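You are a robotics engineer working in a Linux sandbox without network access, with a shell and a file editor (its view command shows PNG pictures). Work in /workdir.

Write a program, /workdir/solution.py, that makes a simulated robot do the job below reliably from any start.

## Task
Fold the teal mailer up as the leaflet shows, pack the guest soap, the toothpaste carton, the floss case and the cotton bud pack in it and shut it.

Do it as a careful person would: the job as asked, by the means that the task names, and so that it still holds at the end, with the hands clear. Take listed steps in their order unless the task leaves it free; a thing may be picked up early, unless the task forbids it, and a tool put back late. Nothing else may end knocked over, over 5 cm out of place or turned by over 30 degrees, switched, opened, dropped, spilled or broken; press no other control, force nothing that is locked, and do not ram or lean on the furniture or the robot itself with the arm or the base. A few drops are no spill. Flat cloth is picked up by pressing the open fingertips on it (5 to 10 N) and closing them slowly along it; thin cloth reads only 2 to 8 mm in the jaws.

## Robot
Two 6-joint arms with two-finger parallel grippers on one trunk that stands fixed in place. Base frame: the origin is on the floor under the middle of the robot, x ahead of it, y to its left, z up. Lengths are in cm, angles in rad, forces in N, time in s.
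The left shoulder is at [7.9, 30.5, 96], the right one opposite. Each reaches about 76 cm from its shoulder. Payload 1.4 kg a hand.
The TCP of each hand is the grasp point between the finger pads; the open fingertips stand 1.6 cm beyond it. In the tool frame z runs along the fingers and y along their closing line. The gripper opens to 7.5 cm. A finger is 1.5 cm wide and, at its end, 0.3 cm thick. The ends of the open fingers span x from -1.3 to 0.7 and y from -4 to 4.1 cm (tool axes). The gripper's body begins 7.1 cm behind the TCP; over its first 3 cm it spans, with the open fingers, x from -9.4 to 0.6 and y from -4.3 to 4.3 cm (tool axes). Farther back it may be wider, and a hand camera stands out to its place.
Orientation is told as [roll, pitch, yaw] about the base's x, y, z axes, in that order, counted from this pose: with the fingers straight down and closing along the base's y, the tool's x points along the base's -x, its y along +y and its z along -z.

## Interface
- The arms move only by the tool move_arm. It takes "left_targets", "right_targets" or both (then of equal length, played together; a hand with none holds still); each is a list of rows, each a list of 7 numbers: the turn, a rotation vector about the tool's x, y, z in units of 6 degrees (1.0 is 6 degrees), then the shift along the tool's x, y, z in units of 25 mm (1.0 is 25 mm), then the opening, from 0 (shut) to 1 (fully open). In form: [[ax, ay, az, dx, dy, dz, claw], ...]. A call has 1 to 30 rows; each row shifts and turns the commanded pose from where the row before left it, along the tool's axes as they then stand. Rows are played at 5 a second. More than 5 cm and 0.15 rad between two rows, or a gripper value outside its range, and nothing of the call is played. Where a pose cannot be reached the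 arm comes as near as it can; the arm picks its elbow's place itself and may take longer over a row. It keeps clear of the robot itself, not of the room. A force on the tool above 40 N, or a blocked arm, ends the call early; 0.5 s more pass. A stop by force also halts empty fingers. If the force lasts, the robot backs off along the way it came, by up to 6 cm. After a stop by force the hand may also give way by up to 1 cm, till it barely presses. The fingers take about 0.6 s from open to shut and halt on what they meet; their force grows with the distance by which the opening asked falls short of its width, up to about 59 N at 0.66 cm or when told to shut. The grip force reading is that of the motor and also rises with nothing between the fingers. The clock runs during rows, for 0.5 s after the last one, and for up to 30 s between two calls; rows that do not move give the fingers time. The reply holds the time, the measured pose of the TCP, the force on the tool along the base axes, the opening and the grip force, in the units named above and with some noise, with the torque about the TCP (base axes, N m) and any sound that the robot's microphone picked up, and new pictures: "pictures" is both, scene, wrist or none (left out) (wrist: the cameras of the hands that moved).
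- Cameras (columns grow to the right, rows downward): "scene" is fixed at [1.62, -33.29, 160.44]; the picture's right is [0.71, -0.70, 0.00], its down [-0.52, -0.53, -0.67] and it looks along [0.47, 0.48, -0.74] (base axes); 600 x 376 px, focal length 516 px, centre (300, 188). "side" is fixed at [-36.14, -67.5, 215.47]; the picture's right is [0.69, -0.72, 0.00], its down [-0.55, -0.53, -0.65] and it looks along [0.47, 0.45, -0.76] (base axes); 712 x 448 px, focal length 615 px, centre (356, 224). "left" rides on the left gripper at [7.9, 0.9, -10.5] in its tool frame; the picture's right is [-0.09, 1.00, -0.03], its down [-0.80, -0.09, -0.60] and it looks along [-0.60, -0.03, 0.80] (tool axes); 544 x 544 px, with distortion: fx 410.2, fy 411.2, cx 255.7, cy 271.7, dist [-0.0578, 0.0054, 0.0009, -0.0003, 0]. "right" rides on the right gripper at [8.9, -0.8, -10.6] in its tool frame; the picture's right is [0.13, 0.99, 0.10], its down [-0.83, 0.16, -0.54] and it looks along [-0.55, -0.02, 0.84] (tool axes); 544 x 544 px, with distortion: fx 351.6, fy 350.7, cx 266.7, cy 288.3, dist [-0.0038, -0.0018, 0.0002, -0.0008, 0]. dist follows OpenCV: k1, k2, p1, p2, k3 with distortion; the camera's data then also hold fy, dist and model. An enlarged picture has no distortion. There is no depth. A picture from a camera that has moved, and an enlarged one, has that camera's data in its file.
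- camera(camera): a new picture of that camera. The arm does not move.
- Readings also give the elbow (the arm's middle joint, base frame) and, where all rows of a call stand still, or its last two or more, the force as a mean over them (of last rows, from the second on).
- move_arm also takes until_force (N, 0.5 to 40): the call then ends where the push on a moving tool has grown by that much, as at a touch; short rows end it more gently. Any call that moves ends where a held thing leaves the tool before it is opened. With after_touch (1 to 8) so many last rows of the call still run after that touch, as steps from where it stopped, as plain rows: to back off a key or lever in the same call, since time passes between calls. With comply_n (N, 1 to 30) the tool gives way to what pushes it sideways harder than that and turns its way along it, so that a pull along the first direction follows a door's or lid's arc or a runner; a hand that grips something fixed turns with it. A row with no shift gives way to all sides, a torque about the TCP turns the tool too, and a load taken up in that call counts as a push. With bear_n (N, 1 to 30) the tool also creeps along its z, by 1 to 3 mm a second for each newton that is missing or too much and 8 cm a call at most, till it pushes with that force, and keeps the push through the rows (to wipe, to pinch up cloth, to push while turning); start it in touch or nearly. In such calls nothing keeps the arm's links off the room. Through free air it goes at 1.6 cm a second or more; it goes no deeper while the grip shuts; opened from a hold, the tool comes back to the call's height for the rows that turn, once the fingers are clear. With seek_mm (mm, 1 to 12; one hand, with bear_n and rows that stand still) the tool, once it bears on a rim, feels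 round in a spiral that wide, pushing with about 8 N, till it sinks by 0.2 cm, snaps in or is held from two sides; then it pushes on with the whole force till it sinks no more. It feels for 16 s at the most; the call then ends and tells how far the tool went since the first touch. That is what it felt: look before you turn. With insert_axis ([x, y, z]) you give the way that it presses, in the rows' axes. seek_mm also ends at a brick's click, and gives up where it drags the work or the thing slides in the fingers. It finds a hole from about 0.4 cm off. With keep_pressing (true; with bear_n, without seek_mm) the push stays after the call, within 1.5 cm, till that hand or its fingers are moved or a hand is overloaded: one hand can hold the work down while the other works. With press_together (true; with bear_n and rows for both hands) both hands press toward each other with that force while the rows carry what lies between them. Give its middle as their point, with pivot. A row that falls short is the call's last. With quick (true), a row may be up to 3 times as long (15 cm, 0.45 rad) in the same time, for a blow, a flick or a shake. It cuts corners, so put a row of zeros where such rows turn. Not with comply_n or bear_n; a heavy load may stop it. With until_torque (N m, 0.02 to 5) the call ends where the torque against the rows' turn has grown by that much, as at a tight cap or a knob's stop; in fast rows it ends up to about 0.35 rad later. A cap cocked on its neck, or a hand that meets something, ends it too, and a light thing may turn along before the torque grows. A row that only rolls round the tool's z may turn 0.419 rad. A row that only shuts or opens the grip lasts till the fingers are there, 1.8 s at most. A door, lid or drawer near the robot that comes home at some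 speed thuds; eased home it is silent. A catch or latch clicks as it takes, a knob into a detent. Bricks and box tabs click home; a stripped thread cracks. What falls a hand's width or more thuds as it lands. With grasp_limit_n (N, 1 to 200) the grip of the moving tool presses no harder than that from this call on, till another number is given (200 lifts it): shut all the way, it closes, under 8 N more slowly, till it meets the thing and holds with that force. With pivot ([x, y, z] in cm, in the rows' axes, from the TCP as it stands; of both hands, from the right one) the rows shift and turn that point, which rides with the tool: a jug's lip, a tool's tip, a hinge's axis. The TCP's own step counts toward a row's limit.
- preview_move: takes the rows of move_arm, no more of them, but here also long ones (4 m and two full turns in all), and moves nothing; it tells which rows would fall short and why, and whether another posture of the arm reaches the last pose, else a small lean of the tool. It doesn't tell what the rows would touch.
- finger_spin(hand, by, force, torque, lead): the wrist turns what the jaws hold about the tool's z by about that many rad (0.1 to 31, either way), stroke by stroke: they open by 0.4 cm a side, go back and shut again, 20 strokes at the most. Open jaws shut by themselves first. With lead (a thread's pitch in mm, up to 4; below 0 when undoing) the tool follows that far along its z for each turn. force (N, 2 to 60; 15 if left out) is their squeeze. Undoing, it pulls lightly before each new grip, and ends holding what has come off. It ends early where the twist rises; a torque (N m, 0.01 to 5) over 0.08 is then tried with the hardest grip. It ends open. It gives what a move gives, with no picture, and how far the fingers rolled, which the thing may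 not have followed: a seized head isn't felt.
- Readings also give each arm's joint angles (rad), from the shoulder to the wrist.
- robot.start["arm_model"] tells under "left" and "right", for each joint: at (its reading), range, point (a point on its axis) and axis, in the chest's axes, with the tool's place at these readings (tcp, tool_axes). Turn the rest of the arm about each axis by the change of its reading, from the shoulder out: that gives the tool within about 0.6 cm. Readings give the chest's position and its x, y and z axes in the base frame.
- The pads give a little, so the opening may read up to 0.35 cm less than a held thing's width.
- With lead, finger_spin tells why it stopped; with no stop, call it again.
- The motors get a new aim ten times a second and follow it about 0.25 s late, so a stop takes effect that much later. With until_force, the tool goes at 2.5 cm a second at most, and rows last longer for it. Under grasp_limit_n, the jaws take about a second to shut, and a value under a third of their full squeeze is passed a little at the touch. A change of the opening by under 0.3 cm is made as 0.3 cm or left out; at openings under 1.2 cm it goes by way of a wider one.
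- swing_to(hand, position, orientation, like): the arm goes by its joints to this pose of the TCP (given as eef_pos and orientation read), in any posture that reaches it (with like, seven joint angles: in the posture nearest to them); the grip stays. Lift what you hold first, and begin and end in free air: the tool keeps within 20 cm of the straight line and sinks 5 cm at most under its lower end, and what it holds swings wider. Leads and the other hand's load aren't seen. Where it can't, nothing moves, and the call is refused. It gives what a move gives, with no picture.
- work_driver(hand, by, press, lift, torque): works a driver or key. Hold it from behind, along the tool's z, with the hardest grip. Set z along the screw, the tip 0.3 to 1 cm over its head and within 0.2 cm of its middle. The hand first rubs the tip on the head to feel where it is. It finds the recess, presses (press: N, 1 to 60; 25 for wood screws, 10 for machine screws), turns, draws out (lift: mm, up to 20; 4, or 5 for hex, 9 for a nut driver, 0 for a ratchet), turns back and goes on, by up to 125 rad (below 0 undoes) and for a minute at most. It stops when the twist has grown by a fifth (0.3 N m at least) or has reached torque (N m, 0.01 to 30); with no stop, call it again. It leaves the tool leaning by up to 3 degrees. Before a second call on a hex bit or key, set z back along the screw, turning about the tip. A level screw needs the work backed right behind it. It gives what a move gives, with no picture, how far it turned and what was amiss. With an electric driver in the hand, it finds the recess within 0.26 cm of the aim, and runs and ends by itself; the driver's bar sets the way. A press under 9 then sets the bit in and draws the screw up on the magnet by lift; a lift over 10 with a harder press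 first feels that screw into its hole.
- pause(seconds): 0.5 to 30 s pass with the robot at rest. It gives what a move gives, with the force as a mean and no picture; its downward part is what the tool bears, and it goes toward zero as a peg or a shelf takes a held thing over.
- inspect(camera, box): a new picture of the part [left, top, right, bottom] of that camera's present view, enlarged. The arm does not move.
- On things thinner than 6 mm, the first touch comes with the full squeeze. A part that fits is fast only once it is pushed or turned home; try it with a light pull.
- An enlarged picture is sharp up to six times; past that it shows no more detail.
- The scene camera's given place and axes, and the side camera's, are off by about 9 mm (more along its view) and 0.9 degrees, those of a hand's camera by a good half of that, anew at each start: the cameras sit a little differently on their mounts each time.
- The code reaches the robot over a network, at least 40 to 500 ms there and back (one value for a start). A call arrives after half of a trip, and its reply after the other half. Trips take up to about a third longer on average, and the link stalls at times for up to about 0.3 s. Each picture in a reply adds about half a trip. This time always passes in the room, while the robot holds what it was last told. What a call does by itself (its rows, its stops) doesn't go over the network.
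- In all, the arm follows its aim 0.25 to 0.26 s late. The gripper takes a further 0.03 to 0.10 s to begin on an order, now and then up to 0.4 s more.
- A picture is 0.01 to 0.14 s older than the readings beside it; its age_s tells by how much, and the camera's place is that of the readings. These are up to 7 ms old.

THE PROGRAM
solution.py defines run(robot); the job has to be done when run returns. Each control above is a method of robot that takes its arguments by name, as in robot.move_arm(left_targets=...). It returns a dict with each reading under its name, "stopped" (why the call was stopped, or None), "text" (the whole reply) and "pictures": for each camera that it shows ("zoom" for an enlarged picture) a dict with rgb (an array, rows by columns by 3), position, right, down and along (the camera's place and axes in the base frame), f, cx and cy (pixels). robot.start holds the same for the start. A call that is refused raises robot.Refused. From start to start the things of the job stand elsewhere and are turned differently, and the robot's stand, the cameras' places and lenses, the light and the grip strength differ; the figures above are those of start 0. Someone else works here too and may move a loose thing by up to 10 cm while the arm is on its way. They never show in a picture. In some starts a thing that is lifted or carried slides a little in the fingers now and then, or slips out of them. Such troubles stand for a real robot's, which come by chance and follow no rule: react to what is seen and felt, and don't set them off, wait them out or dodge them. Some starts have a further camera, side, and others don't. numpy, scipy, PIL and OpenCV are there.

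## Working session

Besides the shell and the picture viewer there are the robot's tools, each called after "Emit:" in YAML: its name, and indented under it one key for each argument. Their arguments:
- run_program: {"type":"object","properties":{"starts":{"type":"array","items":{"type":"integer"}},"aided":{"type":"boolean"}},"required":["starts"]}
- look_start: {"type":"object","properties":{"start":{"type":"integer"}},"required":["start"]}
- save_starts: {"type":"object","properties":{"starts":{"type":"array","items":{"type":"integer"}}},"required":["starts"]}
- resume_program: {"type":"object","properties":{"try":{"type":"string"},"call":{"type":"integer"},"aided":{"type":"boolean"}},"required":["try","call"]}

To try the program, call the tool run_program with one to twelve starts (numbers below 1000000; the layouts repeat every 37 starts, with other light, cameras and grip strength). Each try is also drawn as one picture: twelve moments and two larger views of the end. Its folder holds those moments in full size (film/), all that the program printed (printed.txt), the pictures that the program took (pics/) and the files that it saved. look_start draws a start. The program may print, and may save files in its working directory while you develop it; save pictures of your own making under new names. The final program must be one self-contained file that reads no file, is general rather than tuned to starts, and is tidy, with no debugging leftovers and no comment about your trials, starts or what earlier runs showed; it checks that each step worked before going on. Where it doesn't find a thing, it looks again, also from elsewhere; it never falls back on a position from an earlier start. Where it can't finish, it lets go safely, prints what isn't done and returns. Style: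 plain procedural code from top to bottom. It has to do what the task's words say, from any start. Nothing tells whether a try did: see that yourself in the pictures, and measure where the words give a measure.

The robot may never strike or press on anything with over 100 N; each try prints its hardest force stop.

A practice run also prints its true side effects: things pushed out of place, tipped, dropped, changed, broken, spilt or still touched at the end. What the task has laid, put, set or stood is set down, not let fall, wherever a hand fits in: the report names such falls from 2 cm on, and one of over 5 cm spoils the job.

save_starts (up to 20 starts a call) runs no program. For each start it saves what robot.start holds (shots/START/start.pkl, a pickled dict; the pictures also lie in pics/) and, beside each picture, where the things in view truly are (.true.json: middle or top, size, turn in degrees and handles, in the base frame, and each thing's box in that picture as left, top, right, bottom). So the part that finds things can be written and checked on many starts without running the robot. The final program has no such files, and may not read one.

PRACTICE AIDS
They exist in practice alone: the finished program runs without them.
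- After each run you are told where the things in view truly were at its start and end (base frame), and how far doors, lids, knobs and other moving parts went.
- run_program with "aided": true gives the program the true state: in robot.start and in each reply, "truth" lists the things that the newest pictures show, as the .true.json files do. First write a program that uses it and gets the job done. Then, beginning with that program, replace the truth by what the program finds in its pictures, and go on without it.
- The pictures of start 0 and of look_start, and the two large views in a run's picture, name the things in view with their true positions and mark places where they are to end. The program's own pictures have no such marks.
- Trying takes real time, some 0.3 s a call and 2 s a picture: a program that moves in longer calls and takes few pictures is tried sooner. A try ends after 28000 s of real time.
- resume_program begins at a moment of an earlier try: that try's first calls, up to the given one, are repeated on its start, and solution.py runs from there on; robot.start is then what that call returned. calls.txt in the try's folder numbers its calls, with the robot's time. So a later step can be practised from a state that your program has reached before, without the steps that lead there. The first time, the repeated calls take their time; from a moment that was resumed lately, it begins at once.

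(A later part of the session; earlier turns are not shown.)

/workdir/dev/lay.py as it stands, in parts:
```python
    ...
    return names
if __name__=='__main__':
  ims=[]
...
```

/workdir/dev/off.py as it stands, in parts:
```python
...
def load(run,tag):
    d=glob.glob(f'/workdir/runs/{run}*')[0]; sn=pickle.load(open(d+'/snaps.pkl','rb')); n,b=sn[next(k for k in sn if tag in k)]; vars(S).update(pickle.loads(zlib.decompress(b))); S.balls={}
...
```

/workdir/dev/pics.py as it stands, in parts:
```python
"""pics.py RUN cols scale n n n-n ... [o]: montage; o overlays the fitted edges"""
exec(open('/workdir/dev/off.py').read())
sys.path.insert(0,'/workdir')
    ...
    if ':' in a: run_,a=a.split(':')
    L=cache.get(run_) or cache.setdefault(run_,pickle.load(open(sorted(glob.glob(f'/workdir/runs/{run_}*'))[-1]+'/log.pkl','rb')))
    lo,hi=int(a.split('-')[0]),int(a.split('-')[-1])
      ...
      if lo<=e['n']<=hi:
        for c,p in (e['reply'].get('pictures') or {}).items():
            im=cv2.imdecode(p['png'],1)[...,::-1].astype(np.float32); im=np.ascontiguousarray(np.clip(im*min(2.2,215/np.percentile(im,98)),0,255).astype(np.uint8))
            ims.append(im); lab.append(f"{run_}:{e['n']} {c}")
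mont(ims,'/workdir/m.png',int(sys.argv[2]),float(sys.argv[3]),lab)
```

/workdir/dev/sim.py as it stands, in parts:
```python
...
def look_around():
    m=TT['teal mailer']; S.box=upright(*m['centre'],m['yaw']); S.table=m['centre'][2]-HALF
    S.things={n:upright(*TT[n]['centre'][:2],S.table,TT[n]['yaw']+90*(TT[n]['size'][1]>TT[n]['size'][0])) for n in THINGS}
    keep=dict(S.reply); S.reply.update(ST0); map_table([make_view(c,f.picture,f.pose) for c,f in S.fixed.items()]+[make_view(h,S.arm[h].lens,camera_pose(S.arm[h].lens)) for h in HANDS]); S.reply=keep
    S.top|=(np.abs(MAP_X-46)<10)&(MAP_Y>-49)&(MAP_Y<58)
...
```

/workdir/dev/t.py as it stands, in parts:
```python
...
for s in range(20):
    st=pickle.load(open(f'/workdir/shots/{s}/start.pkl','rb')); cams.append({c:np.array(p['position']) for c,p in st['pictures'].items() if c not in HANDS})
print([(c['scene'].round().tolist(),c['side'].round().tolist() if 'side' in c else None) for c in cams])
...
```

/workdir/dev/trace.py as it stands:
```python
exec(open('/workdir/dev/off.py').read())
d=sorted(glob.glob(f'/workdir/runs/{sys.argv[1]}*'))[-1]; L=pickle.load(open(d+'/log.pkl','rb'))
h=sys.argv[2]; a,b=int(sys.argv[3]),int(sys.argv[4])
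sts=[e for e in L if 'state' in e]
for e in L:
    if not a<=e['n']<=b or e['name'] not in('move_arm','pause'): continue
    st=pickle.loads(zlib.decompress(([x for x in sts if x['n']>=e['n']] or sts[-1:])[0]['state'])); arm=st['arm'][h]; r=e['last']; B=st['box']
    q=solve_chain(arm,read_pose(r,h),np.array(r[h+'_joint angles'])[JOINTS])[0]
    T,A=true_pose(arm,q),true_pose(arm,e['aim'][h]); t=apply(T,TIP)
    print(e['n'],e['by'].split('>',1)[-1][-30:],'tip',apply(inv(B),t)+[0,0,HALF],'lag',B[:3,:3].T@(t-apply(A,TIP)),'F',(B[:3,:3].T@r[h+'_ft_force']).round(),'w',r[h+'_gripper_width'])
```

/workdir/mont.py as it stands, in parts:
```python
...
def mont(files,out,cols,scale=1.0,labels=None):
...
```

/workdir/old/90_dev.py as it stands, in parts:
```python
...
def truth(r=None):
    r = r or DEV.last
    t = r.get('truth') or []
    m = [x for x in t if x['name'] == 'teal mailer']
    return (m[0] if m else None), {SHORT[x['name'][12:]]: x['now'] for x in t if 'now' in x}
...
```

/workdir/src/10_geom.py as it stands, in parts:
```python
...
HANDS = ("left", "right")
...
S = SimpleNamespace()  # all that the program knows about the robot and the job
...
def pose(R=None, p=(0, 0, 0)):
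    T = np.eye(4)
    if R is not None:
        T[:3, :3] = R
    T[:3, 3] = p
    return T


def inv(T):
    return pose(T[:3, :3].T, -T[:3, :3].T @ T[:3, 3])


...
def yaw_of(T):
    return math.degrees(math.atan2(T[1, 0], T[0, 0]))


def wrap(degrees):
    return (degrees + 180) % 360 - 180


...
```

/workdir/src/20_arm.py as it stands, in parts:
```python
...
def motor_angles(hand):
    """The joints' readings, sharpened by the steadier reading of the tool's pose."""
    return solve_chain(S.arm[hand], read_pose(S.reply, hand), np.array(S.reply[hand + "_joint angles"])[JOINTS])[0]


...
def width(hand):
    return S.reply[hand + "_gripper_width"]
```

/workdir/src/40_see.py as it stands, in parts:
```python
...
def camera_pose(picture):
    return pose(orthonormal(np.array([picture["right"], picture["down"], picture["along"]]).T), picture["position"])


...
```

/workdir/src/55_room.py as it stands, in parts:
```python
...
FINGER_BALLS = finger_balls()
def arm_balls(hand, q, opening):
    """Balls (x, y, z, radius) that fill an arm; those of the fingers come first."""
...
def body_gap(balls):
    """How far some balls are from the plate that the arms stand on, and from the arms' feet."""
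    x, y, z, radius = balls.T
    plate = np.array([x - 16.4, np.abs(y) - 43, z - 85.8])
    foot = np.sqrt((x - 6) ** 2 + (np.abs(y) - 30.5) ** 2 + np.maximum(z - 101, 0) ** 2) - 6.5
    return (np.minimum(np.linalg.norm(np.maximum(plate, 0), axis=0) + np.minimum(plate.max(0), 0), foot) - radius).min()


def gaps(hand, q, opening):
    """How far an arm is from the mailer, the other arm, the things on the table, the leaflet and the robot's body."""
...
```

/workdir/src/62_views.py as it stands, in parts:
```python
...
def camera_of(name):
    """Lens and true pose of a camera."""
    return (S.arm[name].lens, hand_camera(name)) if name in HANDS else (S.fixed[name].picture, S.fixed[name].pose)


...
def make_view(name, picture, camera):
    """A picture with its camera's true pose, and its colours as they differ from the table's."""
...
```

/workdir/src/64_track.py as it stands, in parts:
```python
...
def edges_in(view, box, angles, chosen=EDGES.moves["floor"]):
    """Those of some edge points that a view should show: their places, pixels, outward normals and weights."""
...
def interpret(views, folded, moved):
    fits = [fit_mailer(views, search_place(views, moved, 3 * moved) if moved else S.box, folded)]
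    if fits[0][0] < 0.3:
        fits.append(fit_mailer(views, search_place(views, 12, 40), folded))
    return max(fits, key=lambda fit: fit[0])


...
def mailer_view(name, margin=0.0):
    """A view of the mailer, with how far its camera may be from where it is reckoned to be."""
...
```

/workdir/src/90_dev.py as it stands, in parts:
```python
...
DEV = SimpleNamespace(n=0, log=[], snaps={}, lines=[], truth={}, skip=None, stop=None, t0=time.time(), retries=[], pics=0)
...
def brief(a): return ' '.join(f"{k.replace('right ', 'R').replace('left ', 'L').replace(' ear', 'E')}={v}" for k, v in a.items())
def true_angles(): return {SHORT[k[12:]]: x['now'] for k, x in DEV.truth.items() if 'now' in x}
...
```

```bash
cd /workdir; python3 dev/trace.py 073_start7 right 792 802;  python3 dev/trace.py 073_start7 right 806 816; python3 dev/trace.py 073_start7 left 549 556; python3 dev/trace.py 073_start7 left 595 600;python3 dev/trace.py 073_start7 left 654 662; grep -n '!!' runs/073_start7/log.txt | cut -c1-200; sed -n '1,/turn the mailer#1/p' runs/073_start7/log.txt | cut -c1-170
```

```text
792 tuck_flap>reach>travel tip [ 1.76 -2.55 15.52] lag [ 0.26 -0.11  0.18] F [ 1. -3. -1.] w 6.98
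793 tuck_flap>reach>go tip [ 0.04 -2.58 13.26] lag [ 0.04 -0.    0.51] F [0. 2. 0.] w 6.98
794 tuck_flap>settle>go tip [ 0.   -2.55 12.73] lag [0.05 0.02 0.44] F [ 0.  0. -0.] w 6.98
795 tuck_flap>go tip [-0.02 -2.63 12.61] lag [-0.01 -0.01  0.49] F [-0.  0.  0.] w 5.98
796 tuck_flap>go tip [ 0.04 -2.13 11.85] lag [ 0.2  -1.1  -0.21] F [ 0. -0.  1.] w 5.4
797 tuck_flap>go tip [ 0.16 -1.75 11.12] lag [ 0.31 -1.59 -0.81] F [-0. -1.  3.] w 4.56
798 tuck_flap>go tip [ 0.13 -2.43  9.78] lag [ 0.18 -1.26 -0.61] F [-0. -1.  0.] w 4.56
799 tuck_flap>go tip [ 0.01 -2.68  8.89] lag [ 0.03 -0.75 -0.15] F [ 2. -2.  1.] w 4.85
800 tuck_flap>go tip [-0.14 -3.46  8.96] lag [-0.13  0.39  0.4 ] F [ 0.  0. -1.] w 6.29
801 tuck_flap>withdraw>go tip [ 1.71 -5.15 11.97] lag [-0.17  0.22  0.13] F [0. 2. 0.] w 6.26
802 ap>look>look>stand_over>travel tip [  8.33 -11.22  26.45] lag [-0.03 -0.07 -0.2 ] F [1. 0. 0.] w 6.26
806 tuck_flap>reach>travel tip [ 1.37 -3.17 15.15] lag [-0.13 -0.29  0.33] F [ 2. -2. -0.] w 6.67
807 tuck_flap>reach>go tip [-0.14 -2.85 12.7 ] lag [-0.13 -0.15  0.47] F [ 1. -1.  1.] w 6.67
808 tuck_flap>settle>go tip [-0.08 -2.87 12.43] lag [-0.19 -0.3   0.61] F [ 0. -0.  0.] w 6.67
809 tuck_flap>settle>go tip [-0.   -2.9  12.04] lag [-0.18 -0.48  0.4 ] F [ 0. -1.  0.] w 6.67
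810 tuck_flap>go tip [-0.1  -3.19 11.74] lag [-0.09 -0.51  0.08] F [-1.  0. -0.] w 5.57
811 tuck_flap>go tip [-0.01 -2.53 11.54] lag [ 0.15 -1.24 -0.35] F [-0. -1.  0.] w 5.57
812 tuck_flap>go tip [ 0.14 -1.94 11.07] lag [ 0.27 -1.53 -0.7 ] F [ 0. -2.  2.] w 4.44
813 tuck_flap>go tip [ 0.1  -2.54  9.62] lag [ 0.15 -1.14 -0.58] F [ 1. -3.  2.] w 4.44
814 tuck_flap>go tip [-0.07 -2.8   8.7 ] lag [-0.06 -0.67 -0.14] F [ 1. -1.  1.] w 4.75
815 tuck_flap>go tip [-0.2  -3.37  8.95] lag [-0.19  0.65  0.59] F [-1.  0. -0.] w 6.29
816 tuck_flap>withdraw>go tip [ 1.54 -5.21 11.89] lag [-0.29  0.14  0.12] F [-1.  2. -1.] w 6.24
549 pack>pick>reach>travel tip [-47.23  -9.89   5.26] lag [-0.01  0.2  -0.35] F [-0.  1. -0.] w 7.01
551 pack>pick>go tip [-46.93  -8.     0.37] lag [-0.01  0.02 -0.07] F [ 1. -1.  0.] w 7.01
552 pack>pick>set_grip tip [-47.06  -7.82   0.39] lag [-0.14  0.19 -0.05] F [ 0. -1.  1.] w 4.37
553 pack>carry_to>bring>go tip [-46.81  -8.1    3.54] lag [ 0.11 -0.07 -0.35] F [-0.  0. -1.] w 4.37
554 pack>carry_to>bring>go tip [-19.86   0.02   4.01] lag [0.   0.05 0.11] F [-0.  3.  0.] w 2.3
555 ack>lay_down>carry_to>bring>go tip [-19.93   0.     9.06] lag [-0.06 -0.01 -0.33] F [-1.  0. -1.] w 0.0
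556 stand_back>let_go>go tip [-19.94   0.01   9.04] lag [ 0.    0.02 -0.02] F [-0. -1. -1.] w 0.0
595 pack>set_aside>pick>go tip [-24.4    0.6    0.73] lag [-0.19  0.22  0.28] F [-1. -1.  0.] w 7.01
596 pack>set_aside>pick>settle>go tip [-24.25   0.38   0.46] lag [-0.21  0.19  0.27] F [-1.  1.  0.] w 7.01
597 pack>set_aside>pick>set_grip tip [-24.22   0.25   0.37] lag [-0.18  0.07  0.18] F [-0.  0.  2.] w 4.37
598 ide>lay_down>carry_to>bring>go tip [-24.2   -0.18   3.52] lag [-0.15 -0.35 -0.35] F [-0.  0. -1.] w 4.37
599 ide>lay_down>carry_to>bring>go tip [-40.06   1.98   4.05] lag [ 0.02 -0.11  0.18] F [ 1. -2.  1.] w 2.9
600 ack>lay_down>carry_to>bring>go tip [-40.04   1.9    8.93] lag [ 0.02 -0.06 -0.44] F [ 0.  1. -1.] w 0.0
654 pack>pick>go tip [-40.05   1.87   0.46] lag [ 0.08 -0.24  0.01] F [ 0. -1. -0.] w 6.98
655 pack>pick>set_grip tip [-40.06   1.98   0.43] lag [ 0.07 -0.13 -0.02] F [-1. -1. -0.] w 4.37
656 pack>carry_to>bring>go tip [-39.87   1.81   3.53] lag [ 0.26 -0.28 -0.4 ] F [ 0.  1. -2.] w 4.37
657 pack>carry_to>bring>go tip [-20.37  -0.1    3.85] lag [-0.21 -0.07 -0.08] F [ 0. -1. -0.] w 4.37
658 pack>bring>go tip [-4.29  1.48  3.98] lag [ 0.07 -0.27 -0.04] F [-0. -1. -0.] w 4.37
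659 pack>settle>go tip [-4.45  1.73  3.95] lag [-0.03 -0.26 -0.1 ] F [-1. -0. -1.] w 4.37
660 pack>bring>go tip [-4.36  2.25  1.63] lag [-0.01 -0.32  0.38] F [-2. -1.  2.] w 4.37
661 pack>release>set_grip tip [-4.24  2.37  1.5 ] lag [ 0.12 -0.2   0.25] F [-0. -2.  1.] w 5.28
662 pack>release>withdraw>go tip [-6.59  0.5   7.84] lag [0.07 0.06 0.07] F [2. 2. 0.] w 5.28
12:  !! 92 stopped in row 22 (right hand): the force on the tool passed its limit at 68 N (the readings are from after the stop); the commanded pose is now the measured one []
84:  !! 554 stopped in row 19 (left hand): the held thing left the tool; the commanded pose is now the measured one []
94:  !! 599 stopped in row 18 (left hand): the held thing left the tool; the commanded pose is now the measured one []
139:  !! 830 stopped in row 3 (right hand): the held thing left the tool; the commanded pose is now the measured one []
   survey[42] [53.67 23.15 74.27] 101.9 102.0 gauge [ 0.07  0.55 -0.23] views [6, 6] ['scene', 'side']
   found[58] soap 31.4,47.6,-2 err -0.1,0.3,3 | bud 58.7,-29.9,28 err 0.5,-0.3,-1 | carton 42.5,54.1,52 err -0.0,0.4,1 | case 45.4,-20.8,-6 err 0.1,-0.2,-3
== set the floss case aside#1: call 58 t=119.4
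   sight[60] True case 45.4,-20.9,-3 err 0.1,-0.4,0
   sight[68] True case 42.2,-40.9,0 err 0.3,-0.6,1
== set the cotton bud pack aside#1: call 68 t=139.8
   sight[70] True bud 58.8,-29.7,29 err 0.7,-0.1,-0
   sight[79] True bud 53.9,-40.6,0 err 0.7,-0.6,1
== lay the flat mailer straight#1: call 79 t=157.4
   look[85-88] lesisc q0.60 at 43.0,9.9,125 moved -1.0,-0.7,-3 err 0.1,-0.3,-0 
== lay the flat mailer straight#2: call 89 t=183.5
  !! 92 stopped in row 22 (right hand): the force on the tool passed its limit at 68 N (the readings are from after the stop); the commanded pose is now the measured one 
  FAILED 92 Failed('a move was cut short: stopped in row 22 (right hand): the force on the tool passed its limit at 68 N (the readings are from after the stop); the comma
   look[102-103] scsi q0.62 at 44.6,13.8,143 moved 2.2,-3.6,18 err 0.1,-0.2,0 
== lay the flat mailer straight#3: call 103 t=209.4
   look[108-111] risisc q0.60 at 45.0,18.1,161 moved -0.5,-0.1,-3 err 0.1,-0.0,-0 
== lay the flat mailer straight#4: call 113 t=238.1
   look[118-121] lesisc q0.60 at 41.9,3.9,179 moved -0.9,0.6,-1 err 0.3,-0.2,0 
== lay the flat mailer straight#5: call 122 t=260.8
   look[127-130] risisc q0.59 at 41.9,5.7,-180 moved -0.2,0.8,-2 err 0.3,-0.2,0 
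   survey[150] [41.82  5.76 74.27] -179.9 180.0 gauge [ 0.32  0.46 -0.23] views [9, 9] ['scene', 'side']
== raise the front's edge#1: call 150 t=320.8
   look[154-156] siscri q0.50 at 41.8,5.7,-180 moved 0.0,0.1,0 err -0.0,-0.1,0 
   prise 30
   look[174-176] siscle q0.59 at 41.9,5.9,-180 moved -0.1,-0.2,0 err 0.1,0.1,0 front=6/7
== crease the flap#1: call 176 t=362.7
   look[183-185] scsile q0.55 at 41.7,5.7,-180 moved 0.2,0.2,0 err 0.0,0.0,0 front=6
   prise 21
   look[201-203] siscri q0.58 at 41.8,5.4,-180 moved -0.1,0.3,0 err 0.1,-0.3,0 front=6 flap=2/1
   prise 28
   look[218-220] siscri q0.58 at 41.8,5.4,-180 moved -0.0,-0.0,-0 err 0.1,-0.3,0 front=5 flap=9/8
   pressed to 133 r 3.9
   look[231-233] siscri q0.60 at 41.8,5.6,-180 moved 0.0,-0.2,-0 err 0.1,-0.0,0 front=6 flap=76/76
== raise the lid#1: call 233 t=447.4
   look[240-242] scsile q0.49 at 41.7,5.8,180 moved 0.1,-0.2,-0 err 0.1,-0.1,-0 front=6/7
  FAILED 245 Failed('the right hand cannot reach [ 38.6 -12.9  86.5]') ['swing_lid_up:1739', 'go:299', 'follow:292']
   look[256-257] scsi q0.56 at 41.5,5.3,-180 moved 0.2,0.4,0 err -0.0,-0.0,0 front=5 flap=65
== raise the lid#2: call 257 t=490.7
   look[261-263] scsile q0.58 at 41.5,5.4,-180 moved 0.0,-0.1,-0 err -0.0,0.0,0 front=6/7
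   look[272-274] sirile q0.58 at 41.5,5.3,-180 moved -0.0,0.1,0 err -0.0,-0.1,0 front=6/7 back=9/10 lid=1/0 flap=70/67
== raise the lid#3: call 274 t=518.8
   look[280-282] scsiri q0.37 at 41.6,5.3,-180 moved -0.1,-0.1,-0 err 0.1,-0.0,0 front=6/7 back=45/44 lid=1/1
== fold the back wall#1: call 282 t=534.4
   pressed to 152 r 5.7
   look[311-314] riscsi q0.54 at 41.6,5.3,-180 moved -0.0,0.1,-0 err 0.1,-0.1,0 front=5/7 back=87/87 lid=-21/-21 RbackE=-22/-22 LbackE=-22
== fold the front wall#1: call 314 t=596.1
   look[321-323] siscri q0.55 at 41.4,5.3,-180 moved 0.2,-0.1,0 err -0.1,-0.0,0 front=6/7
   pressed to 149 r 4.4
   look[345-347] scsile q0.60 at 41.6,5.3,179 moved -0.2,0.0,-1 err 0.1,0.0,0 front=86/86 RfrontE=-0/-10
== turn the mailer#1: call 347 t=665.1
```

```bash
cd /workdir; python3 dev/trace.py 073_start7 right 90 94; echo; sed -n '/survey\[1/,$p' runs/073_start2/log.txt | cut -c1-170; echo;  sed -n '/survey\[1/,$p' runs/073_start13/log.txt | cut -c1-170
```

```text
90 push_blank>reach>travel tip [-21.54   7.74   4.22] lag [0.33 0.3  0.26] F [-0.  2. -0.] w 1.32
91 push_blank>reach>go tip [-21.77   7.24   1.29] lag [0.2  0.29 0.29] F [0. 3. 1.] w 0.0
92 push_blank>go tip [-20.61  -2.01   0.47] lag [-5.6  10.04  2.1 ] F [0. 2. 1.] w 0.0
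93 stand_back>let_go>go tip [-20.64  -2.02   0.5 ] lag [-0.03 -0.    0.03] F [-1.  0. -0.] w 0.0
94 stand_back>let_go>set_grip tip [-20.64  -2.02   0.5 ] lag [-0.03 -0.    0.03] F [-0.  0.  1.] w 0.0

   survey[159] [40.51 -7.27 73.68] -1.1 -1.0 gauge [ 0.81 -0.17 -0.12] views [9, 9] ['scene', 'side']
== raise the front's edge#1: call 159 t=355.9
   look[163-165] scsile q0.63 at 40.5,-7.2,-1 moved -0.0,0.0,-0 err -0.0,0.0,-0 
   prise 33
   look[183-185] scsiri q0.64 at 40.5,-7.4,-1 moved 0.0,-0.1,-0 err -0.1,-0.1,-0 front=9/10
== crease the flap#1: call 185 t=398.0
   look[192-194] siscri q0.63 at 40.4,-7.3,-1 moved -0.1,0.1,-0 err -0.1,-0.0,-0 front=9
   prise 35
   look[212-214] sclesi q0.47 at 40.5,-6.9,-1 moved 0.1,0.3,-0 err -0.0,0.3,-0 front=9 flap=12/12
   pressed to 134 r 4.4
   look[224-226] scleri q0.54 at 40.5,-7.2,-1 moved 0.0,-0.2,0 err -0.0,0.1,-0 front=10 flap=77/76
== raise the lid#1: call 226 t=465.3
   look[233-235] siscri q0.61 at 40.4,-7.4,-1 moved -0.1,-0.2,0 err -0.1,-0.1,-0 front=10/10
  FAILED 238 Failed('the left hand cannot reach [37.6 10.5 88.1]') ['swing_lid_up:1739', 'go:299', 'follow:292']
   look[249-250] sisc q0.58 at 40.4,-7.4,-1 moved 0.1,0.0,0 err -0.1,-0.1,0 front=10 flap=76
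== raise the lid#2: call 250 t=508.3
   look[254-256] siscri q0.62 at 40.4,-7.4,-1 moved -0.0,-0.0,0 err -0.1,-0.1,0 front=10/10
  FAILED 259 Failed('the left hand cannot reach [37.6 10.5 88.1]') ['swing_lid_up:1739', 'go:299', 'follow:292']
   look[270-271] sisc q0.58 at 40.5,-7.4,-1 moved 0.1,0.0,0 err -0.0,-0.0,0 front=10 flap=76
== raise the lid#3: call 271 t=547.1
   look[275-277] siscri q0.61 at 40.4,-7.4,-1 moved -0.0,-0.0,-0 err -0.1,-0.1,0 front=10/10
  FAILED 280 Failed('the left hand cannot reach [37.6 10.4 88.1]') ['swing_lid_up:1739', 'go:299', 'follow:292']
   look[291-292] sisc q0.59 at 40.5,-7.5,-1 moved 0.1,-0.0,0 err -0.1,-0.1,0 front=9 flap=77
== raise the lid#4: call 292 t=585.1
   look[296-298] siscri q0.62 at 40.5,-7.5,-1 moved -0.1,-0.0,0 err -0.2,-0.1,0 front=10/10
  FAILED 301 Failed('the left hand cannot reach [37.6 10.4 88.1]') ['swing_lid_up:1739', 'go:299', 'follow:292']
   look[312-313] sisc q0.58 at 40.5,-7.6,-1 moved 0.1,-0.1,-0 err -0.1,-0.0,0 front=10 flap=77
== raise the lid#5: call 313 t=623.7
   look[317-319] siscri q0.62 at 40.5,-7.6,-1 moved -0.0,-0.0,-0 err -0.1,-0.1,0 front=10/10
  FAILED 322 Failed('the left hand cannot reach [37.7 10.2 88.1]') ['swing_lid_up:1739', 'go:299', 'follow:292']
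   look[333-334] sisc q0.58 at 40.6,-7.7,-1 moved 0.1,-0.1,0 err -0.1,-0.0,-1 front=9 flap=77
== raise the lid#6: call 334 t=661.5
   look[338-340] siscri q0.62 at 40.6,-7.7,-1 moved -0.1,-0.0,-0 err -0.1,-0.1,-1 front=10/10
  FAILED 343 Failed('the left hand cannot reach [37.7 10.1 88.1]') ['swing_lid_up:1739', 'go:299', 'follow:292']
   look[354-355] sisc q0.58 at 40.8,-7.9,-1 moved 0.2,-0.2,-0 err -0.0,-0.0,-1 front=10 flap=77

   survey[181] [41.14  6.2  73.54] -175.9 -176.0 gauge [0.24 0.1  0.04] views [9, 9] ['scene', 'side']
== raise the front's edge#1: call 181 t=449.7
   look[185-187] scsiri q0.64 at 41.1,6.2,-176 moved 0.1,-0.0,-0 err -0.1,-0.1,0 
   prise 27
   look[206-208] scsile q0.64 at 41.3,6.4,-176 moved -0.3,-0.2,0 err 0.2,0.1,0 front=6/7
== crease the flap#1: call 208 t=501.3
   look[215-217] siscle q0.60 at 41.0,6.0,-176 moved 0.3,0.4,0 err -0.0,-0.1,0 front=6
   prise 30
   look[236-238] sirisc q0.41 at 41.2,6.0,-176 moved -0.1,-0.0,-0 err 0.1,-0.1,0 flap=8/8
   pressed to 136 r 3.9
   look[248-250] rilesi q0.45 at 41.2,6.1,-176 moved -0.0,-0.1,0 err 0.1,-0.0,0 front=6 flap=163/77
== raise the lid#1: call 250 t=584.5
   look[257-259] scsile q0.53 at 40.9,6.1,-176 moved 0.3,-0.0,-0 err -0.0,-0.1,0 front=6/7
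  FAILED 259 Failed('the right hand cannot get to [ 39.3 -14.   74. ]') ['swing_lid_up:1737', 'reach:615']
   look[270-271] scsi q0.62 at 40.9,6.0,-176 moved 0.0,0.0,0 err -0.1,-0.2,0 front=5 flap=77
== raise the lid#2: call 271 t=622.0
   look[275-277] siscle q0.62 at 40.9,6.1,-176 moved -0.0,-0.1,0 err -0.1,-0.1,0 front=6/7
   look[286-288] siscri q0.59 at 40.9,6.1,-176 moved -0.0,0.0,0 err -0.0,-0.1,0 front=6/7 back=10/10 lid=0/0
== raise the lid#3: call 288 t=655.7
   look[294-298] lerisiri q0.48 at 41.1,6.3,-176 moved -0.2,-0.2,0 err 0.1,0.1,0 front=6/7 back=46/46 lid=1/1
== fold the back wall#1: call 298 t=683.0
   pressed to 151 r 5.4
   look[327-330] risisc q0.58 at 41.1,6.0,-176 moved -0.0,0.2,-0 err 0.2,-0.2,0 front=4/7 back=87/86 lid=-19/-19 RbackE=-19/-19 LbackE=-18
== fold the front wall#1: call 330 t=755.4
   look[337-339] scsiri q0.58 at 40.9,6.1,-176 moved 0.3,-0.1,-0 err -0.1,-0.1,0 front=5/7
  !! 343 stopped in row 8 (left hand): the arm was blocked (hand on something outside); the commanded pose is now the measured one []
  FAILED 343 Failed('a move was cut short: stopped in row 8 (left hand): the arm was blocked (hand on something outside); the commanded pose is now the measured one') ['f
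   look[355-356] sisc q0.54 at 40.9,6.1,-176 moved 0.0,-0.0,0 err -0.1,-0.1,0 front=5 back=85 lid=-19 flap=75 RbackE=-19 LbackE=-18
== fold the front wall#2: call 356 t=819.8
   look[362-364] scsiri q0.56 at 40.8,6.0,-176 moved 0.1,0.1,0 err -0.1,-0.2,0 front=5/7
  !! 368 None ['row 5 (row 5: the arm would meet the other arm; short by 0.4 cm and 0.017 rad)']
  FAILED 368 Failed('a move was cut short: row 5 (row 5: the arm would meet the other arm; short by 0.4 cm and 0.017 rad)') ['fold_front:1772', 'lift_edge:1702', 'prise:2
  !! 369 None ['row 1 (row 1: the arm would meet the other arm; short by 2.8 cm and 0.07 rad)']
  !! 372 None ['row 1 (row 1: the arm would meet the other arm; short by 1.2 cm and 0.0 rad)']
   look[379-380] sisc q0.49 at 38.0,3.8,-175 moved 3.0,2.0,1 err -0.0,0.0,0 front=6 back=82 lid=-21 flap=-20 RbackE=-20 LbackE=-18
== fold the front wall#3: call 380 t=884.1
  !! 382 None ["row 26 (row 26: the arm would meet the robot's body; short by 1.4 cm and 0.035 rad)"]
  FAILED 382 Failed("a move was cut short: row 26 (row 26: the arm would meet the robot's body; short by 1.4 cm and 0.035 rad)") ['fold_front:1771', 'pin:1351', 'reach:61
   look[392-393] scsi q0.49 at 38.0,3.8,-175 moved -0.0,0.0,0 err -0.0,0.0,0 front=6 back=82 lid=-20 flap=-19 RbackE=-19 LbackE=-18
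== fold the front wall#4: call 393 t=921.5
  !! 397 None ["row 9 (row 9: the arm would meet the robot's body; short by 0.8 cm and 0.017 rad)"]
  FAILED 397 Failed("a move was cut short: row 9 (row 9: the arm would meet the robot's body; short by 0.8 cm and 0.017 rad)") ['fold_front:1771', 'pin:1352', 'go:299', '
  !! 403 None ["row 1 (row 1: the arm would meet the robot's body; short by 1.2 cm and 0.0 rad)"]
   look[407-408] scsi q0.56 at 38.1,3.8,-175 moved -0.1,0.1,0 err 0.0,0.2,0 front=6 back=76 lid=-25 flap=14 RbackE=-19 LbackE=-18
  !! 414 None ['row 2 (row 2: joint 4 at its end (1 is at the shoulder); short by 0.4 cm and 0.0 rad)']
```

```bash
cd /workdir; sed -n '1,/straight#1/p' runs/073_start12/log.txt | cut -c1-200; sed -n '/pack the guest soap#1/,/soap#2/p' runs/073_start12/log.txt | cut -c1-300; for s in 2 13; do sed -n '1,/survey\[1/p' runs/073_start$s/log.txt | cut -c1-200; done
cat > dev/tv.py <<'EOF'
"""tv.py RUN [n ...]: replay looks; without n, statistics of all looks"""
exec(open('/workdir/dev/off.py').read()); import time
sys.path.insert(0,'/workdir'); from mont import mont
def restore(e):
    vars(S).update(pickle.loads(zlib.decompress(e['state']))); S.reply=e['last']; S.balls={}
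def view_of(e):
    restore(e); (c,p),=e['reply']['pictures'].items(); p=dict(p,rgb=cv2.imdecode(p['png'],1))
    if c=='zoom': c=min(S.fixed,key=lambda k:np.linalg.norm(S.fixed[k].stated[:3,3]-p['position'])); cam=S.fixed[c].pose@inv(S.fixed[c].stated)@camera_pose(p)
    else: cam=camera_of(c)[1]
    return make_view(c,p,cam)
def bright(v):
    im=v.lens['rgb'].astype(np.float32); return np.clip(im*min(2.2,215/np.percentile(im,98)),0,255).astype(np.uint8)[...,::-1].copy()
def draw(v,box,ang,im=None,col=(0,0,255)):
    if im is None: im=bright(v); im[v.blocked>0]//=2
    for u in edges_in(v,box,ang).uv: cv2.circle(im,(int(u[0]+.5),int(u[1]+.5)),1,col,-1)
    return im
def replay(L,e):
    global take_view
    k=e['look']; views=[]
    for x in L:
        if k['first']<=x['n']<=e['n'] and 'state' in x:
            v=view_of(x); take_view=lambda *a: v; views.append(mailer_view(v.name))
    DEV.truth=k['truth']; return views,interpret(views,k['folded'] or {},k['options'].get('moved',0)),true_angles()
def logof(r): return pickle.load(open(glob.glob(f'/workdir/runs/{r}*')[0]+'/log.pkl','rb'))
if __name__=='__main__':
    ims=[];lab=[]
    for a in sys.argv[1:]:
        run_,*ns=a.split(':'); L=logof(run_)
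        for e in L:
            if 'look' not in e or ns and str(e['n']) not in ns: continue
            views,(q,box,ang),true=replay(L,e); m=DEV.truth.get('teal mailer')
            bad={k:f'{ang[k]:.0f}/{v:.0f}' for k,v in true.items() if abs(v-ang[k])>7 and 'inner' not in k and 'rim' not in k}
            err=m and np.r_[(box[:3,3]-m['centre']-S.gauge)[:2],wrap(yaw_of(box)-m['yaw'])]
            if ns or bad or q<0.35 or m and np.abs(err*(1,1,.3)).max()>0.55: print(run_,e['n'],''.join(v.name[:2] for v in views),f'q{q:.2f}',err,brief(bad))
            if ns: ims+=[draw(v,box,ang) for v in views]; lab+=[f"{run_} {e['n']}"]*len(views)
    if ims: mont(ims,'/workdir/m.png',3,0.8,lab)
EOF
python3 dev/tv.py 073_start13:250 073_start7:805
```

```text
   survey[41] [44.41 -0.26 73.64] -156.3 -156.0 gauge [ 1.01 -0.06  0.04] views [6, 6] ['scene', 'side']
   found[85] soap 32.7,-34.3,-35 err -0.1,-0.3,0 | bud 29.5,38.5,-10 err 0.0,0.5,-2 | carton 46.3,27.5,-4 err 0.4,0.4,-1 | case 41.1,-30.7,-84 err -0.1,-0.2,-2
== set the cotton bud pack aside#1: call 85 t=169.4
   sight[87] True bud 29.8,38.5,-8 err 0.3,0.5,0
   sight[95] True bud 42.1,41.2,1 err 0.1,0.6,1
== set the guest soap aside#1: call 95 t=187.1
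   sight[98] False soap 30.0,-42.8,-36 err 0.2,-0.6,-2
== set the floss case aside#1: call 98 t=194.1
   sight[100] True case 41.1,-30.6,10 err -0.1,-0.2,2
   sight[109] True case 42.3,-41.0,-2 err -0.1,-0.4,-1
== set the toothpaste carton aside#1: call 109 t=211.4
   sight[112] True carton 46.2,27.4,-4 err 0.3,0.3,-1
   sight[120] True carton 56.2,41.0,0 err 0.5,0.5,-0
== lay the flat mailer straight#1: call 120 t=234.5
== pack the guest soap#1: call 536 t=1009.3
   look[540-543] riscsi q0.54 at 42.0,0.4,-87 moved 0.1,0.0,-0 err 0.1,-0.0,-0 Rrim=90/95 Rinner=90/86 Lrim=90/94
   sight[545] True soap 29.8,-42.8,-35 err 0.1,-0.6,-1
  !! 546 None ["row 3 (row 3: the arm would meet the robot's body; short by 0.6 cm and 0.0 rad)"]
  FAILED 546 Failed("a move was cut short: row 3 (row 3: the arm would meet the robot's body; short by 0.6 cm and 0.0 rad)") ['pack:1960', 'pick:1504', 'go:299', 'follow:295', 'play:268']
   look[555-556] sisc q0.52 at 41.9,0.4,-87 moved -0.0,-0.2,0 err -0.1,-0.0,-0 lid=-26 flap=63
== pack the guest soap#2: call 556 t=1037.9
   survey[44] [44.88  0.06 73.63] -86.3 -86.0 gauge [ 0.58 -0.04 -0.17] views [6, 6] ['scene', 'side']
   found[58] soap 58.2,19.8,-76 err 0.2,-0.0,-1 | bud 35.6,-24.4,9 err 0.1,-0.3,1 | carton 44.3,29.9,-28 err 0.1,0.3,0 | case 38.5,-31.0,-70 err 0.0,-0.6,-11
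== set the cotton bud pack aside#1: call 58 t=130.0
   sight[60] True bud 35.6,-24.5,8 err 0.1,-0.3,-0
   sight[68] True bud 42.1,-41.0,0 err -0.0,-0.5,-0
== set the floss case aside#1: call 68 t=149.6
   sight[70] True case 38.2,-30.8,30 err -0.3,-0.3,-1
   sight[78] True case 54.2,-40.8,1 err -0.3,-0.6,-0
== set the toothpaste carton aside#1: call 78 t=166.5
   sight[81] True carton 44.5,29.8,-28 err 0.3,0.2,0
   sight[90] True carton 42.0,40.9,0 err 0.4,0.5,0
== set the guest soap aside#1: call 90 t=190.4
   sight[92] True soap 57.8,20.1,-74 err -0.2,0.2,1
   sight[101] True soap 55.8,40.9,-1 err 0.3,0.5,0
== lay the flat mailer straight#1: call 101 t=210.9
   look[106-109] lescsi q0.64 at 41.2,-5.1,-59 moved 0.8,-0.0,-3 err 0.1,-0.2,-0 
== lay the flat mailer straight#2: call 110 t=234.2
   look[117-120] riscsi q0.60 at 42.1,3.0,-20 moved 0.8,1.0,-4 err 0.1,-0.0,0 
== lay the flat mailer straight#3: call 121 t=270.1
   look[126-129] lescsi q0.60 at 41.7,-6.8,-8 moved 0.7,-0.2,-1 err 0.1,-0.1,-0 
== lay the flat mailer straight#4: call 130 t=292.9
   look[136-139] lescsi q0.59 at 40.5,-7.3,-1 moved -0.3,-0.6,-2 err 0.2,-0.1,-0 
   survey[159] [40.51 -7.27 73.68] -1.1 -1.0 gauge [ 0.81 -0.17 -0.12] views [9, 9] ['scene', 'side']
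   survey[39] [38.92 -5.8  73.55] -101.8 -102.0 gauge [ 0.32 -0.    0.05] views [6, 6] ['scene', 'side']
   found[83] soap 59.0,24.7,4 err 0.1,0.3,1 | bud 35.2,29.3,-22 err 0.1,0.5,-1 | carton 53.3,-43.0,-33 err 0.2,-0.3,1 | case 55.2,-30.5,-84 err -0.2,-0.2,1
== set the cotton bud pack aside#1: call 83 t=188.8
   sight[85] True bud 35.3,28.9,-21 err 0.2,0.1,0
   sight[93] True bud 42.2,40.9,0 err 0.2,0.5,-0
== set the floss case aside#1: call 93 t=210.1
   sight[96] True case 55.1,-30.5,6 err -0.3,-0.2,1
   sight[104] True case 40.3,-41.0,-3 err -0.2,-0.3,-3
== set the guest soap aside#1: call 104 t=237.4
   sight[107] True soap 58.9,24.7,3 err -0.0,0.3,-0
   sight[115] True soap 56.2,41.0,1 err -0.0,0.6,1
== lay the flat mailer straight#1: call 115 t=265.6
   look[120-123] riscsi q0.62 at 35.2,5.4,-127 moved -1.0,0.9,3 err -0.1,0.2,0 
== lay the flat mailer straight#2: call 124 t=293.3
   look[130-133] lescsi q0.60 at 39.1,1.9,-148 moved 2.4,-1.7,18 err 0.0,0.1,-0 
== lay the flat mailer straight#3: call 134 t=322.6
   look[139-142] riscsi q0.60 at 40.1,12.6,-161 moved -0.9,-0.6,1 err -0.0,0.2,1 
== lay the flat mailer straight#4: call 143 t=347.7
   look[148-151] lescsi q0.61 at 40.8,7.3,-172 moved 1.5,-1.2,9 err 0.2,0.2,0 
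== lay the flat mailer straight#5: call 152 t=373.8
   look[157-160] lescsi q0.62 at 41.4,6.4,-176 moved 0.2,-0.8,4 err 0.2,0.3,0 
   survey[181] [41.14  6.2  73.54] -175.9 -176.0 gauge [0.24 0.1  0.04] views [9, 9] ['scene', 'side']
073_start13 250 rilesi q0.45 [ 0.23 -0.13  0.41] flap=163/77
073_start7 805 riscle q0.39 [ 0.07 -0.03 -0.01] flap=87/77
```

View /workdir/m.png

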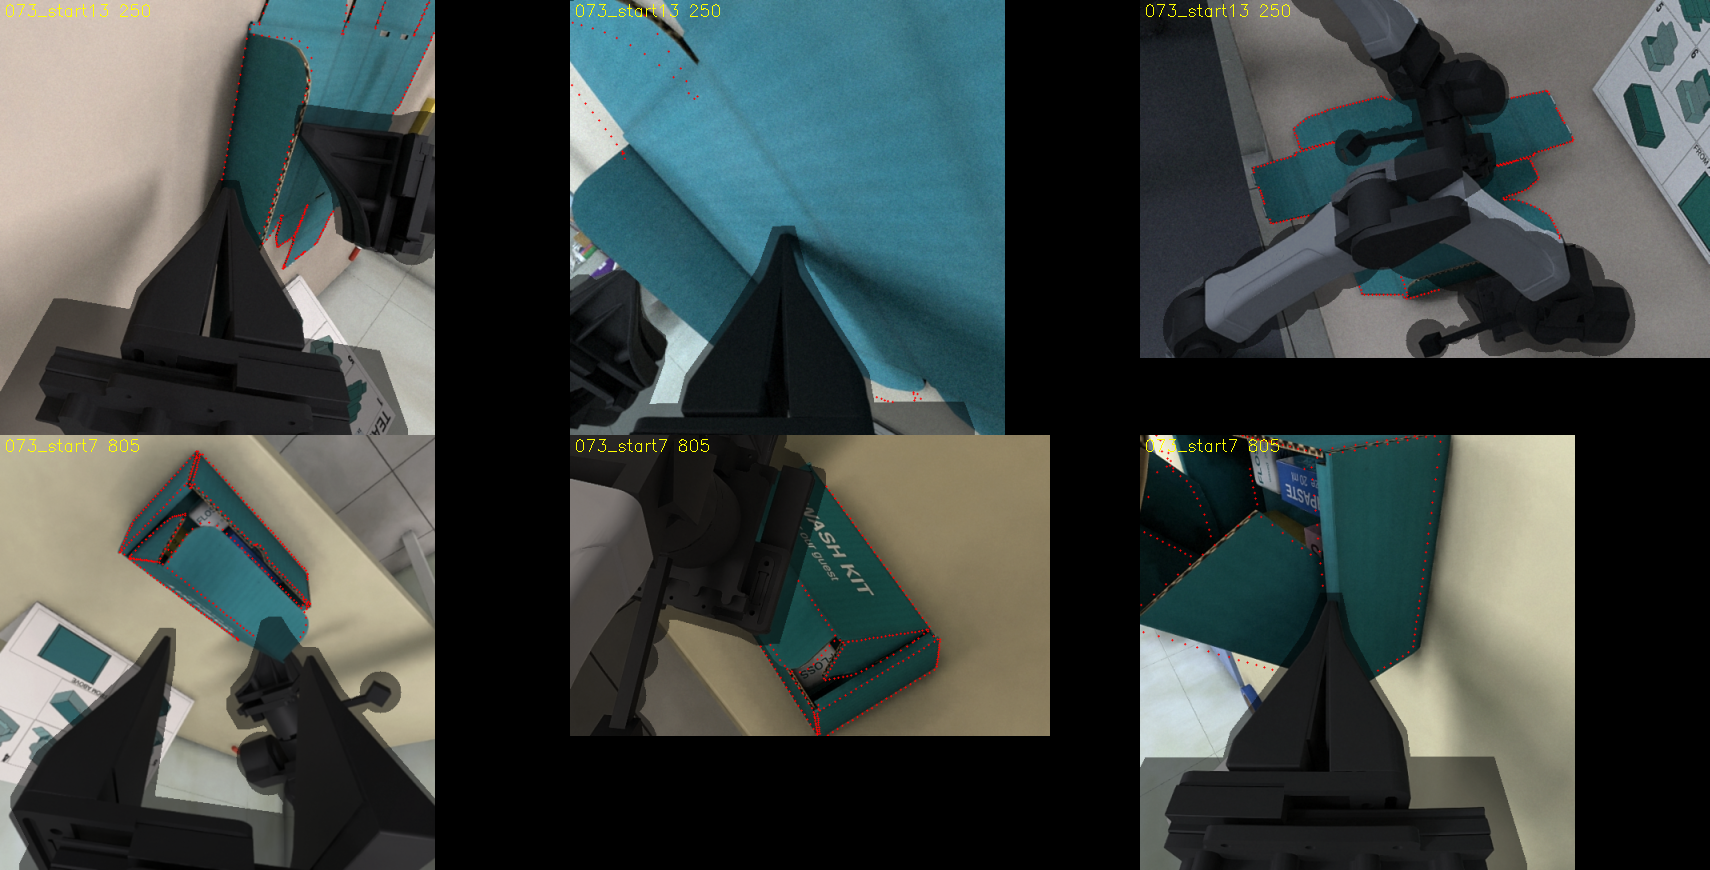

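```bash
cd /workdir; cat > dev/t.py <<'EOF'
exec(open('/workdir/dev/tv.py').read().split('if __name__')[0])
for r in ('071','073_start12','073_start13'):
    L=logof(r); last=None
    for e in L:
        if 'state' in e: last=e
        t=[str(e['reply'][k]) for k in e['reply'] if 'reach' in k]
        if t and 'would meet' in t[0]:
            restore(last); S.reply=e['last']; hs=[k for k in e['reply'] if 'reach' in k]
            for h in HANDS: S.arm[h].aim_joints=motor_angles(h)
            h=hs[0].split('_')[0]; q=motor_angles(h); b=arm_balls(h,q,width(h)/7.5)[:-6]; g=[body_gap(x[None]) for x in b]; k=np.argmin(g)
            keep=S.arm[h].error; S.arm[h].error=0*keep; b0=arm_balls(h,q,1)[:-6]; S.arm[h].error=keep
            print(r,e['n'],hs,t[0][30:80],k-2*len(FINGER_BALLS),b[k],round(g[k],1),'ideal',b0[k],round(body_gap(b0),1),'mate',gaps(h,q,0)[1].round(1))
EOF
python3 dev/t.py
```

```text
Traceback (most recent call last):
  File "/workdir/dev/t.py", line 10, in <module>
    h=hs[0].split('_')[0]; q=motor_angles(h); b=arm_balls(h,q,width(h)/7.5)[:-6]; g=[body_gap(x[None]) for x in b]; k=np.argmin(g)
                             ~~~~~~~~~~~~^^^
  File "<string>", line 215, in motor_angles
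KeyError: 'right hand out of reach, approached as far as the arm can'
```

```bash
cd /workdir; sed -i "s/hs\[0\].split('_')\[0\]/hs[0].split()[0]/; s/print(r,e\['n'\],hs,/print(r,e['n'],h,/" dev/t.py; python3 dev/t.py; python3 dev/trace.py 073_start13 left 125 129; python3 dev/trace.py 073_start13 left 144 147; python3 - <<'EOF'
import pickle
st=pickle.load(open('/workdir/shots/0/start.pkl','rb')); print(st.keys())
EOF
```

```text
071 128 right et the robot's body; short by 1.0 cm and 0.105 rad -30 [16.99  0.12 87.22  1.13] 0.4 ideal [15.7   0.08 87.27  1.13] 0.3 mate 20.6
073_start12 546 right et the robot's body; short by 0.6 cm and 0.0 rad) 16 [ 18.26 -34.53  86.71   2.  ] 0.1 ideal [ 17.32 -34.62  86.62   2.  ] -0.8 mate 55.3
073_start12 564 right et the robot's body; short by 0.5 cm and 0.0 rad) 16 [ 18.1  -34.68  86.71   2.  ] -0.1 ideal [ 17.15 -34.76  86.63   2.  ] -0.9 mate 55.3
073_start12 582 right et the robot's body; short by 0.8 cm and 0.0 rad) 16 [ 17.95 -34.68  86.91   2.  ] -0.1 ideal [ 17.01 -34.77  86.83   2.  ] -0.8 mate 55.3
073_start12 600 right et the robot's body; short by 0.5 cm and 0.0 rad) 16 [ 18.06 -34.76  86.74   2.  ] -0.1 ideal [ 17.12 -34.85  86.65   2.  ] -0.9 mate 55.3
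073_start12 618 right et the robot's body; short by 0.4 cm and 0.0 rad) 16 [ 18.17 -34.59  86.68   2.  ] -0.0 ideal [ 17.22 -34.68  86.6    2.  ] -0.9 mate 55.3
073_start12 636 right et the robot's body; short by 0.7 cm and 0.0 rad) 16 [ 17.92 -34.72  86.99   2.  ] -0.1 ideal [ 16.98 -34.81  86.9    2.  ] -0.8 mate 55.3
073_start12 654 right et the robot's body; short by 0.5 cm and 0.0 rad) 16 [ 18.1  -34.51  86.63   2.  ] -0.1 ideal [ 17.15 -34.6   86.55   2.  ] -0.9 mate 55.3
073_start13 368 left et the other arm; short by 0.4 cm and 0.017 rad) 16 [27.26 17.22 87.48  2.  ] 9.0 ideal [26.98 16.78 87.13  2.  ] 8.7 mate 2.7
073_start13 369 right et the other arm; short by 2.8 cm and 0.07 rad) 16 [22.09  2.36 83.75  2.  ] 3.7 ideal [21.74  2.65 83.72  2.  ] 3.3 mate 2.8
073_start13 372 left et the other arm; short by 1.2 cm and 0.0 rad) 16 [27.26 17.22 87.48  2.  ] 9.0 ideal [26.98 16.78 87.13  2.  ] 8.7 mate 2.8
073_start13 382 right meet the robot's body; short by 1.4 cm and 0.035 r 16 [17.22 -2.26 86.7   2.  ] -0.8 ideal [16.91 -2.03 86.68  2.  ] -1.0 mate 30.5
073_start13 397 right et the robot's body; short by 0.8 cm and 0.017 rad 16 [19.52 -0.47 83.73  2.  ] 1.1 ideal [19.18 -0.2  83.71  2.  ] 0.8 mate 30.6
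073_start13 403 right et the robot's body; short by 1.2 cm and 0.0 rad) 16 [19.43 -0.01 83.74  2.  ] 1.0 ideal [19.08  0.27 83.71  2.  ] 0.7 mate 30.3
125 push_blank>reach>travel tip [ -6.51 -24.73   3.8 ] lag [-0.1  -0.01 -0.2 ] F [ 0. -1. -0.] w 2.69
126 push_blank>reach>go tip [ -6.76 -24.81   1.14] lag [-0.35 -0.09  0.14] F [2. 0. 1.] w 0.0
127 push_blank>go tip [-13.93 -14.81   0.02] lag [ 4.77 -6.43  0.93] F [  9. -12.  14.] w 0.0
128 push_blank>go tip [-14.59 -13.2   -0.01] lag [ 5.21 -7.86  1.07] F [ 10. -13.  17.] w 0.0
129 push_blank>go tip [-14.68 -13.55   3.42] lag [-0.09 -0.35 -0.57] F [-2.  1. -1.] w 0.0
144 push_blank>reach>travel tip [ -4.94 -23.16   4.24] lag [ 0.21 -0.14  0.24] F [ 3.  0. -0.] w 0.0
145 push_blank>reach>go tip [ -5.31 -23.05   1.42] lag [-0.16 -0.03  0.42] F [0. 0. 1.] w 0.0
146 push_blank>go tip [ -9.24 -14.63   0.1 ] lag [ 2.32 -3.49  0.94] F [ 4. -5.  6.] w 0.0
147 push_blank>go tip [ -9.17 -14.96   3.71] lag [ 0.08 -0.33 -0.39] F [ 0. -1. -1.] w 0.0
dict_keys(['stopped', 'text', 'time_s', 'left_eef_pos', 'left_orientation', 'left_ft_force', 'left_moment', 'left_gripper_width', 'left_gripper_force', 'left_joint angles', 'left_elbow', 'right_eef_pos', 'right_orientation', 'right_ft_force', 'right_moment', 'right_gripper_width', 'right_gripper_force', 'right_joint angles', 'right_elbow', 'chest position', 'chest axes', 'pictures', 'arm_model'])
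```

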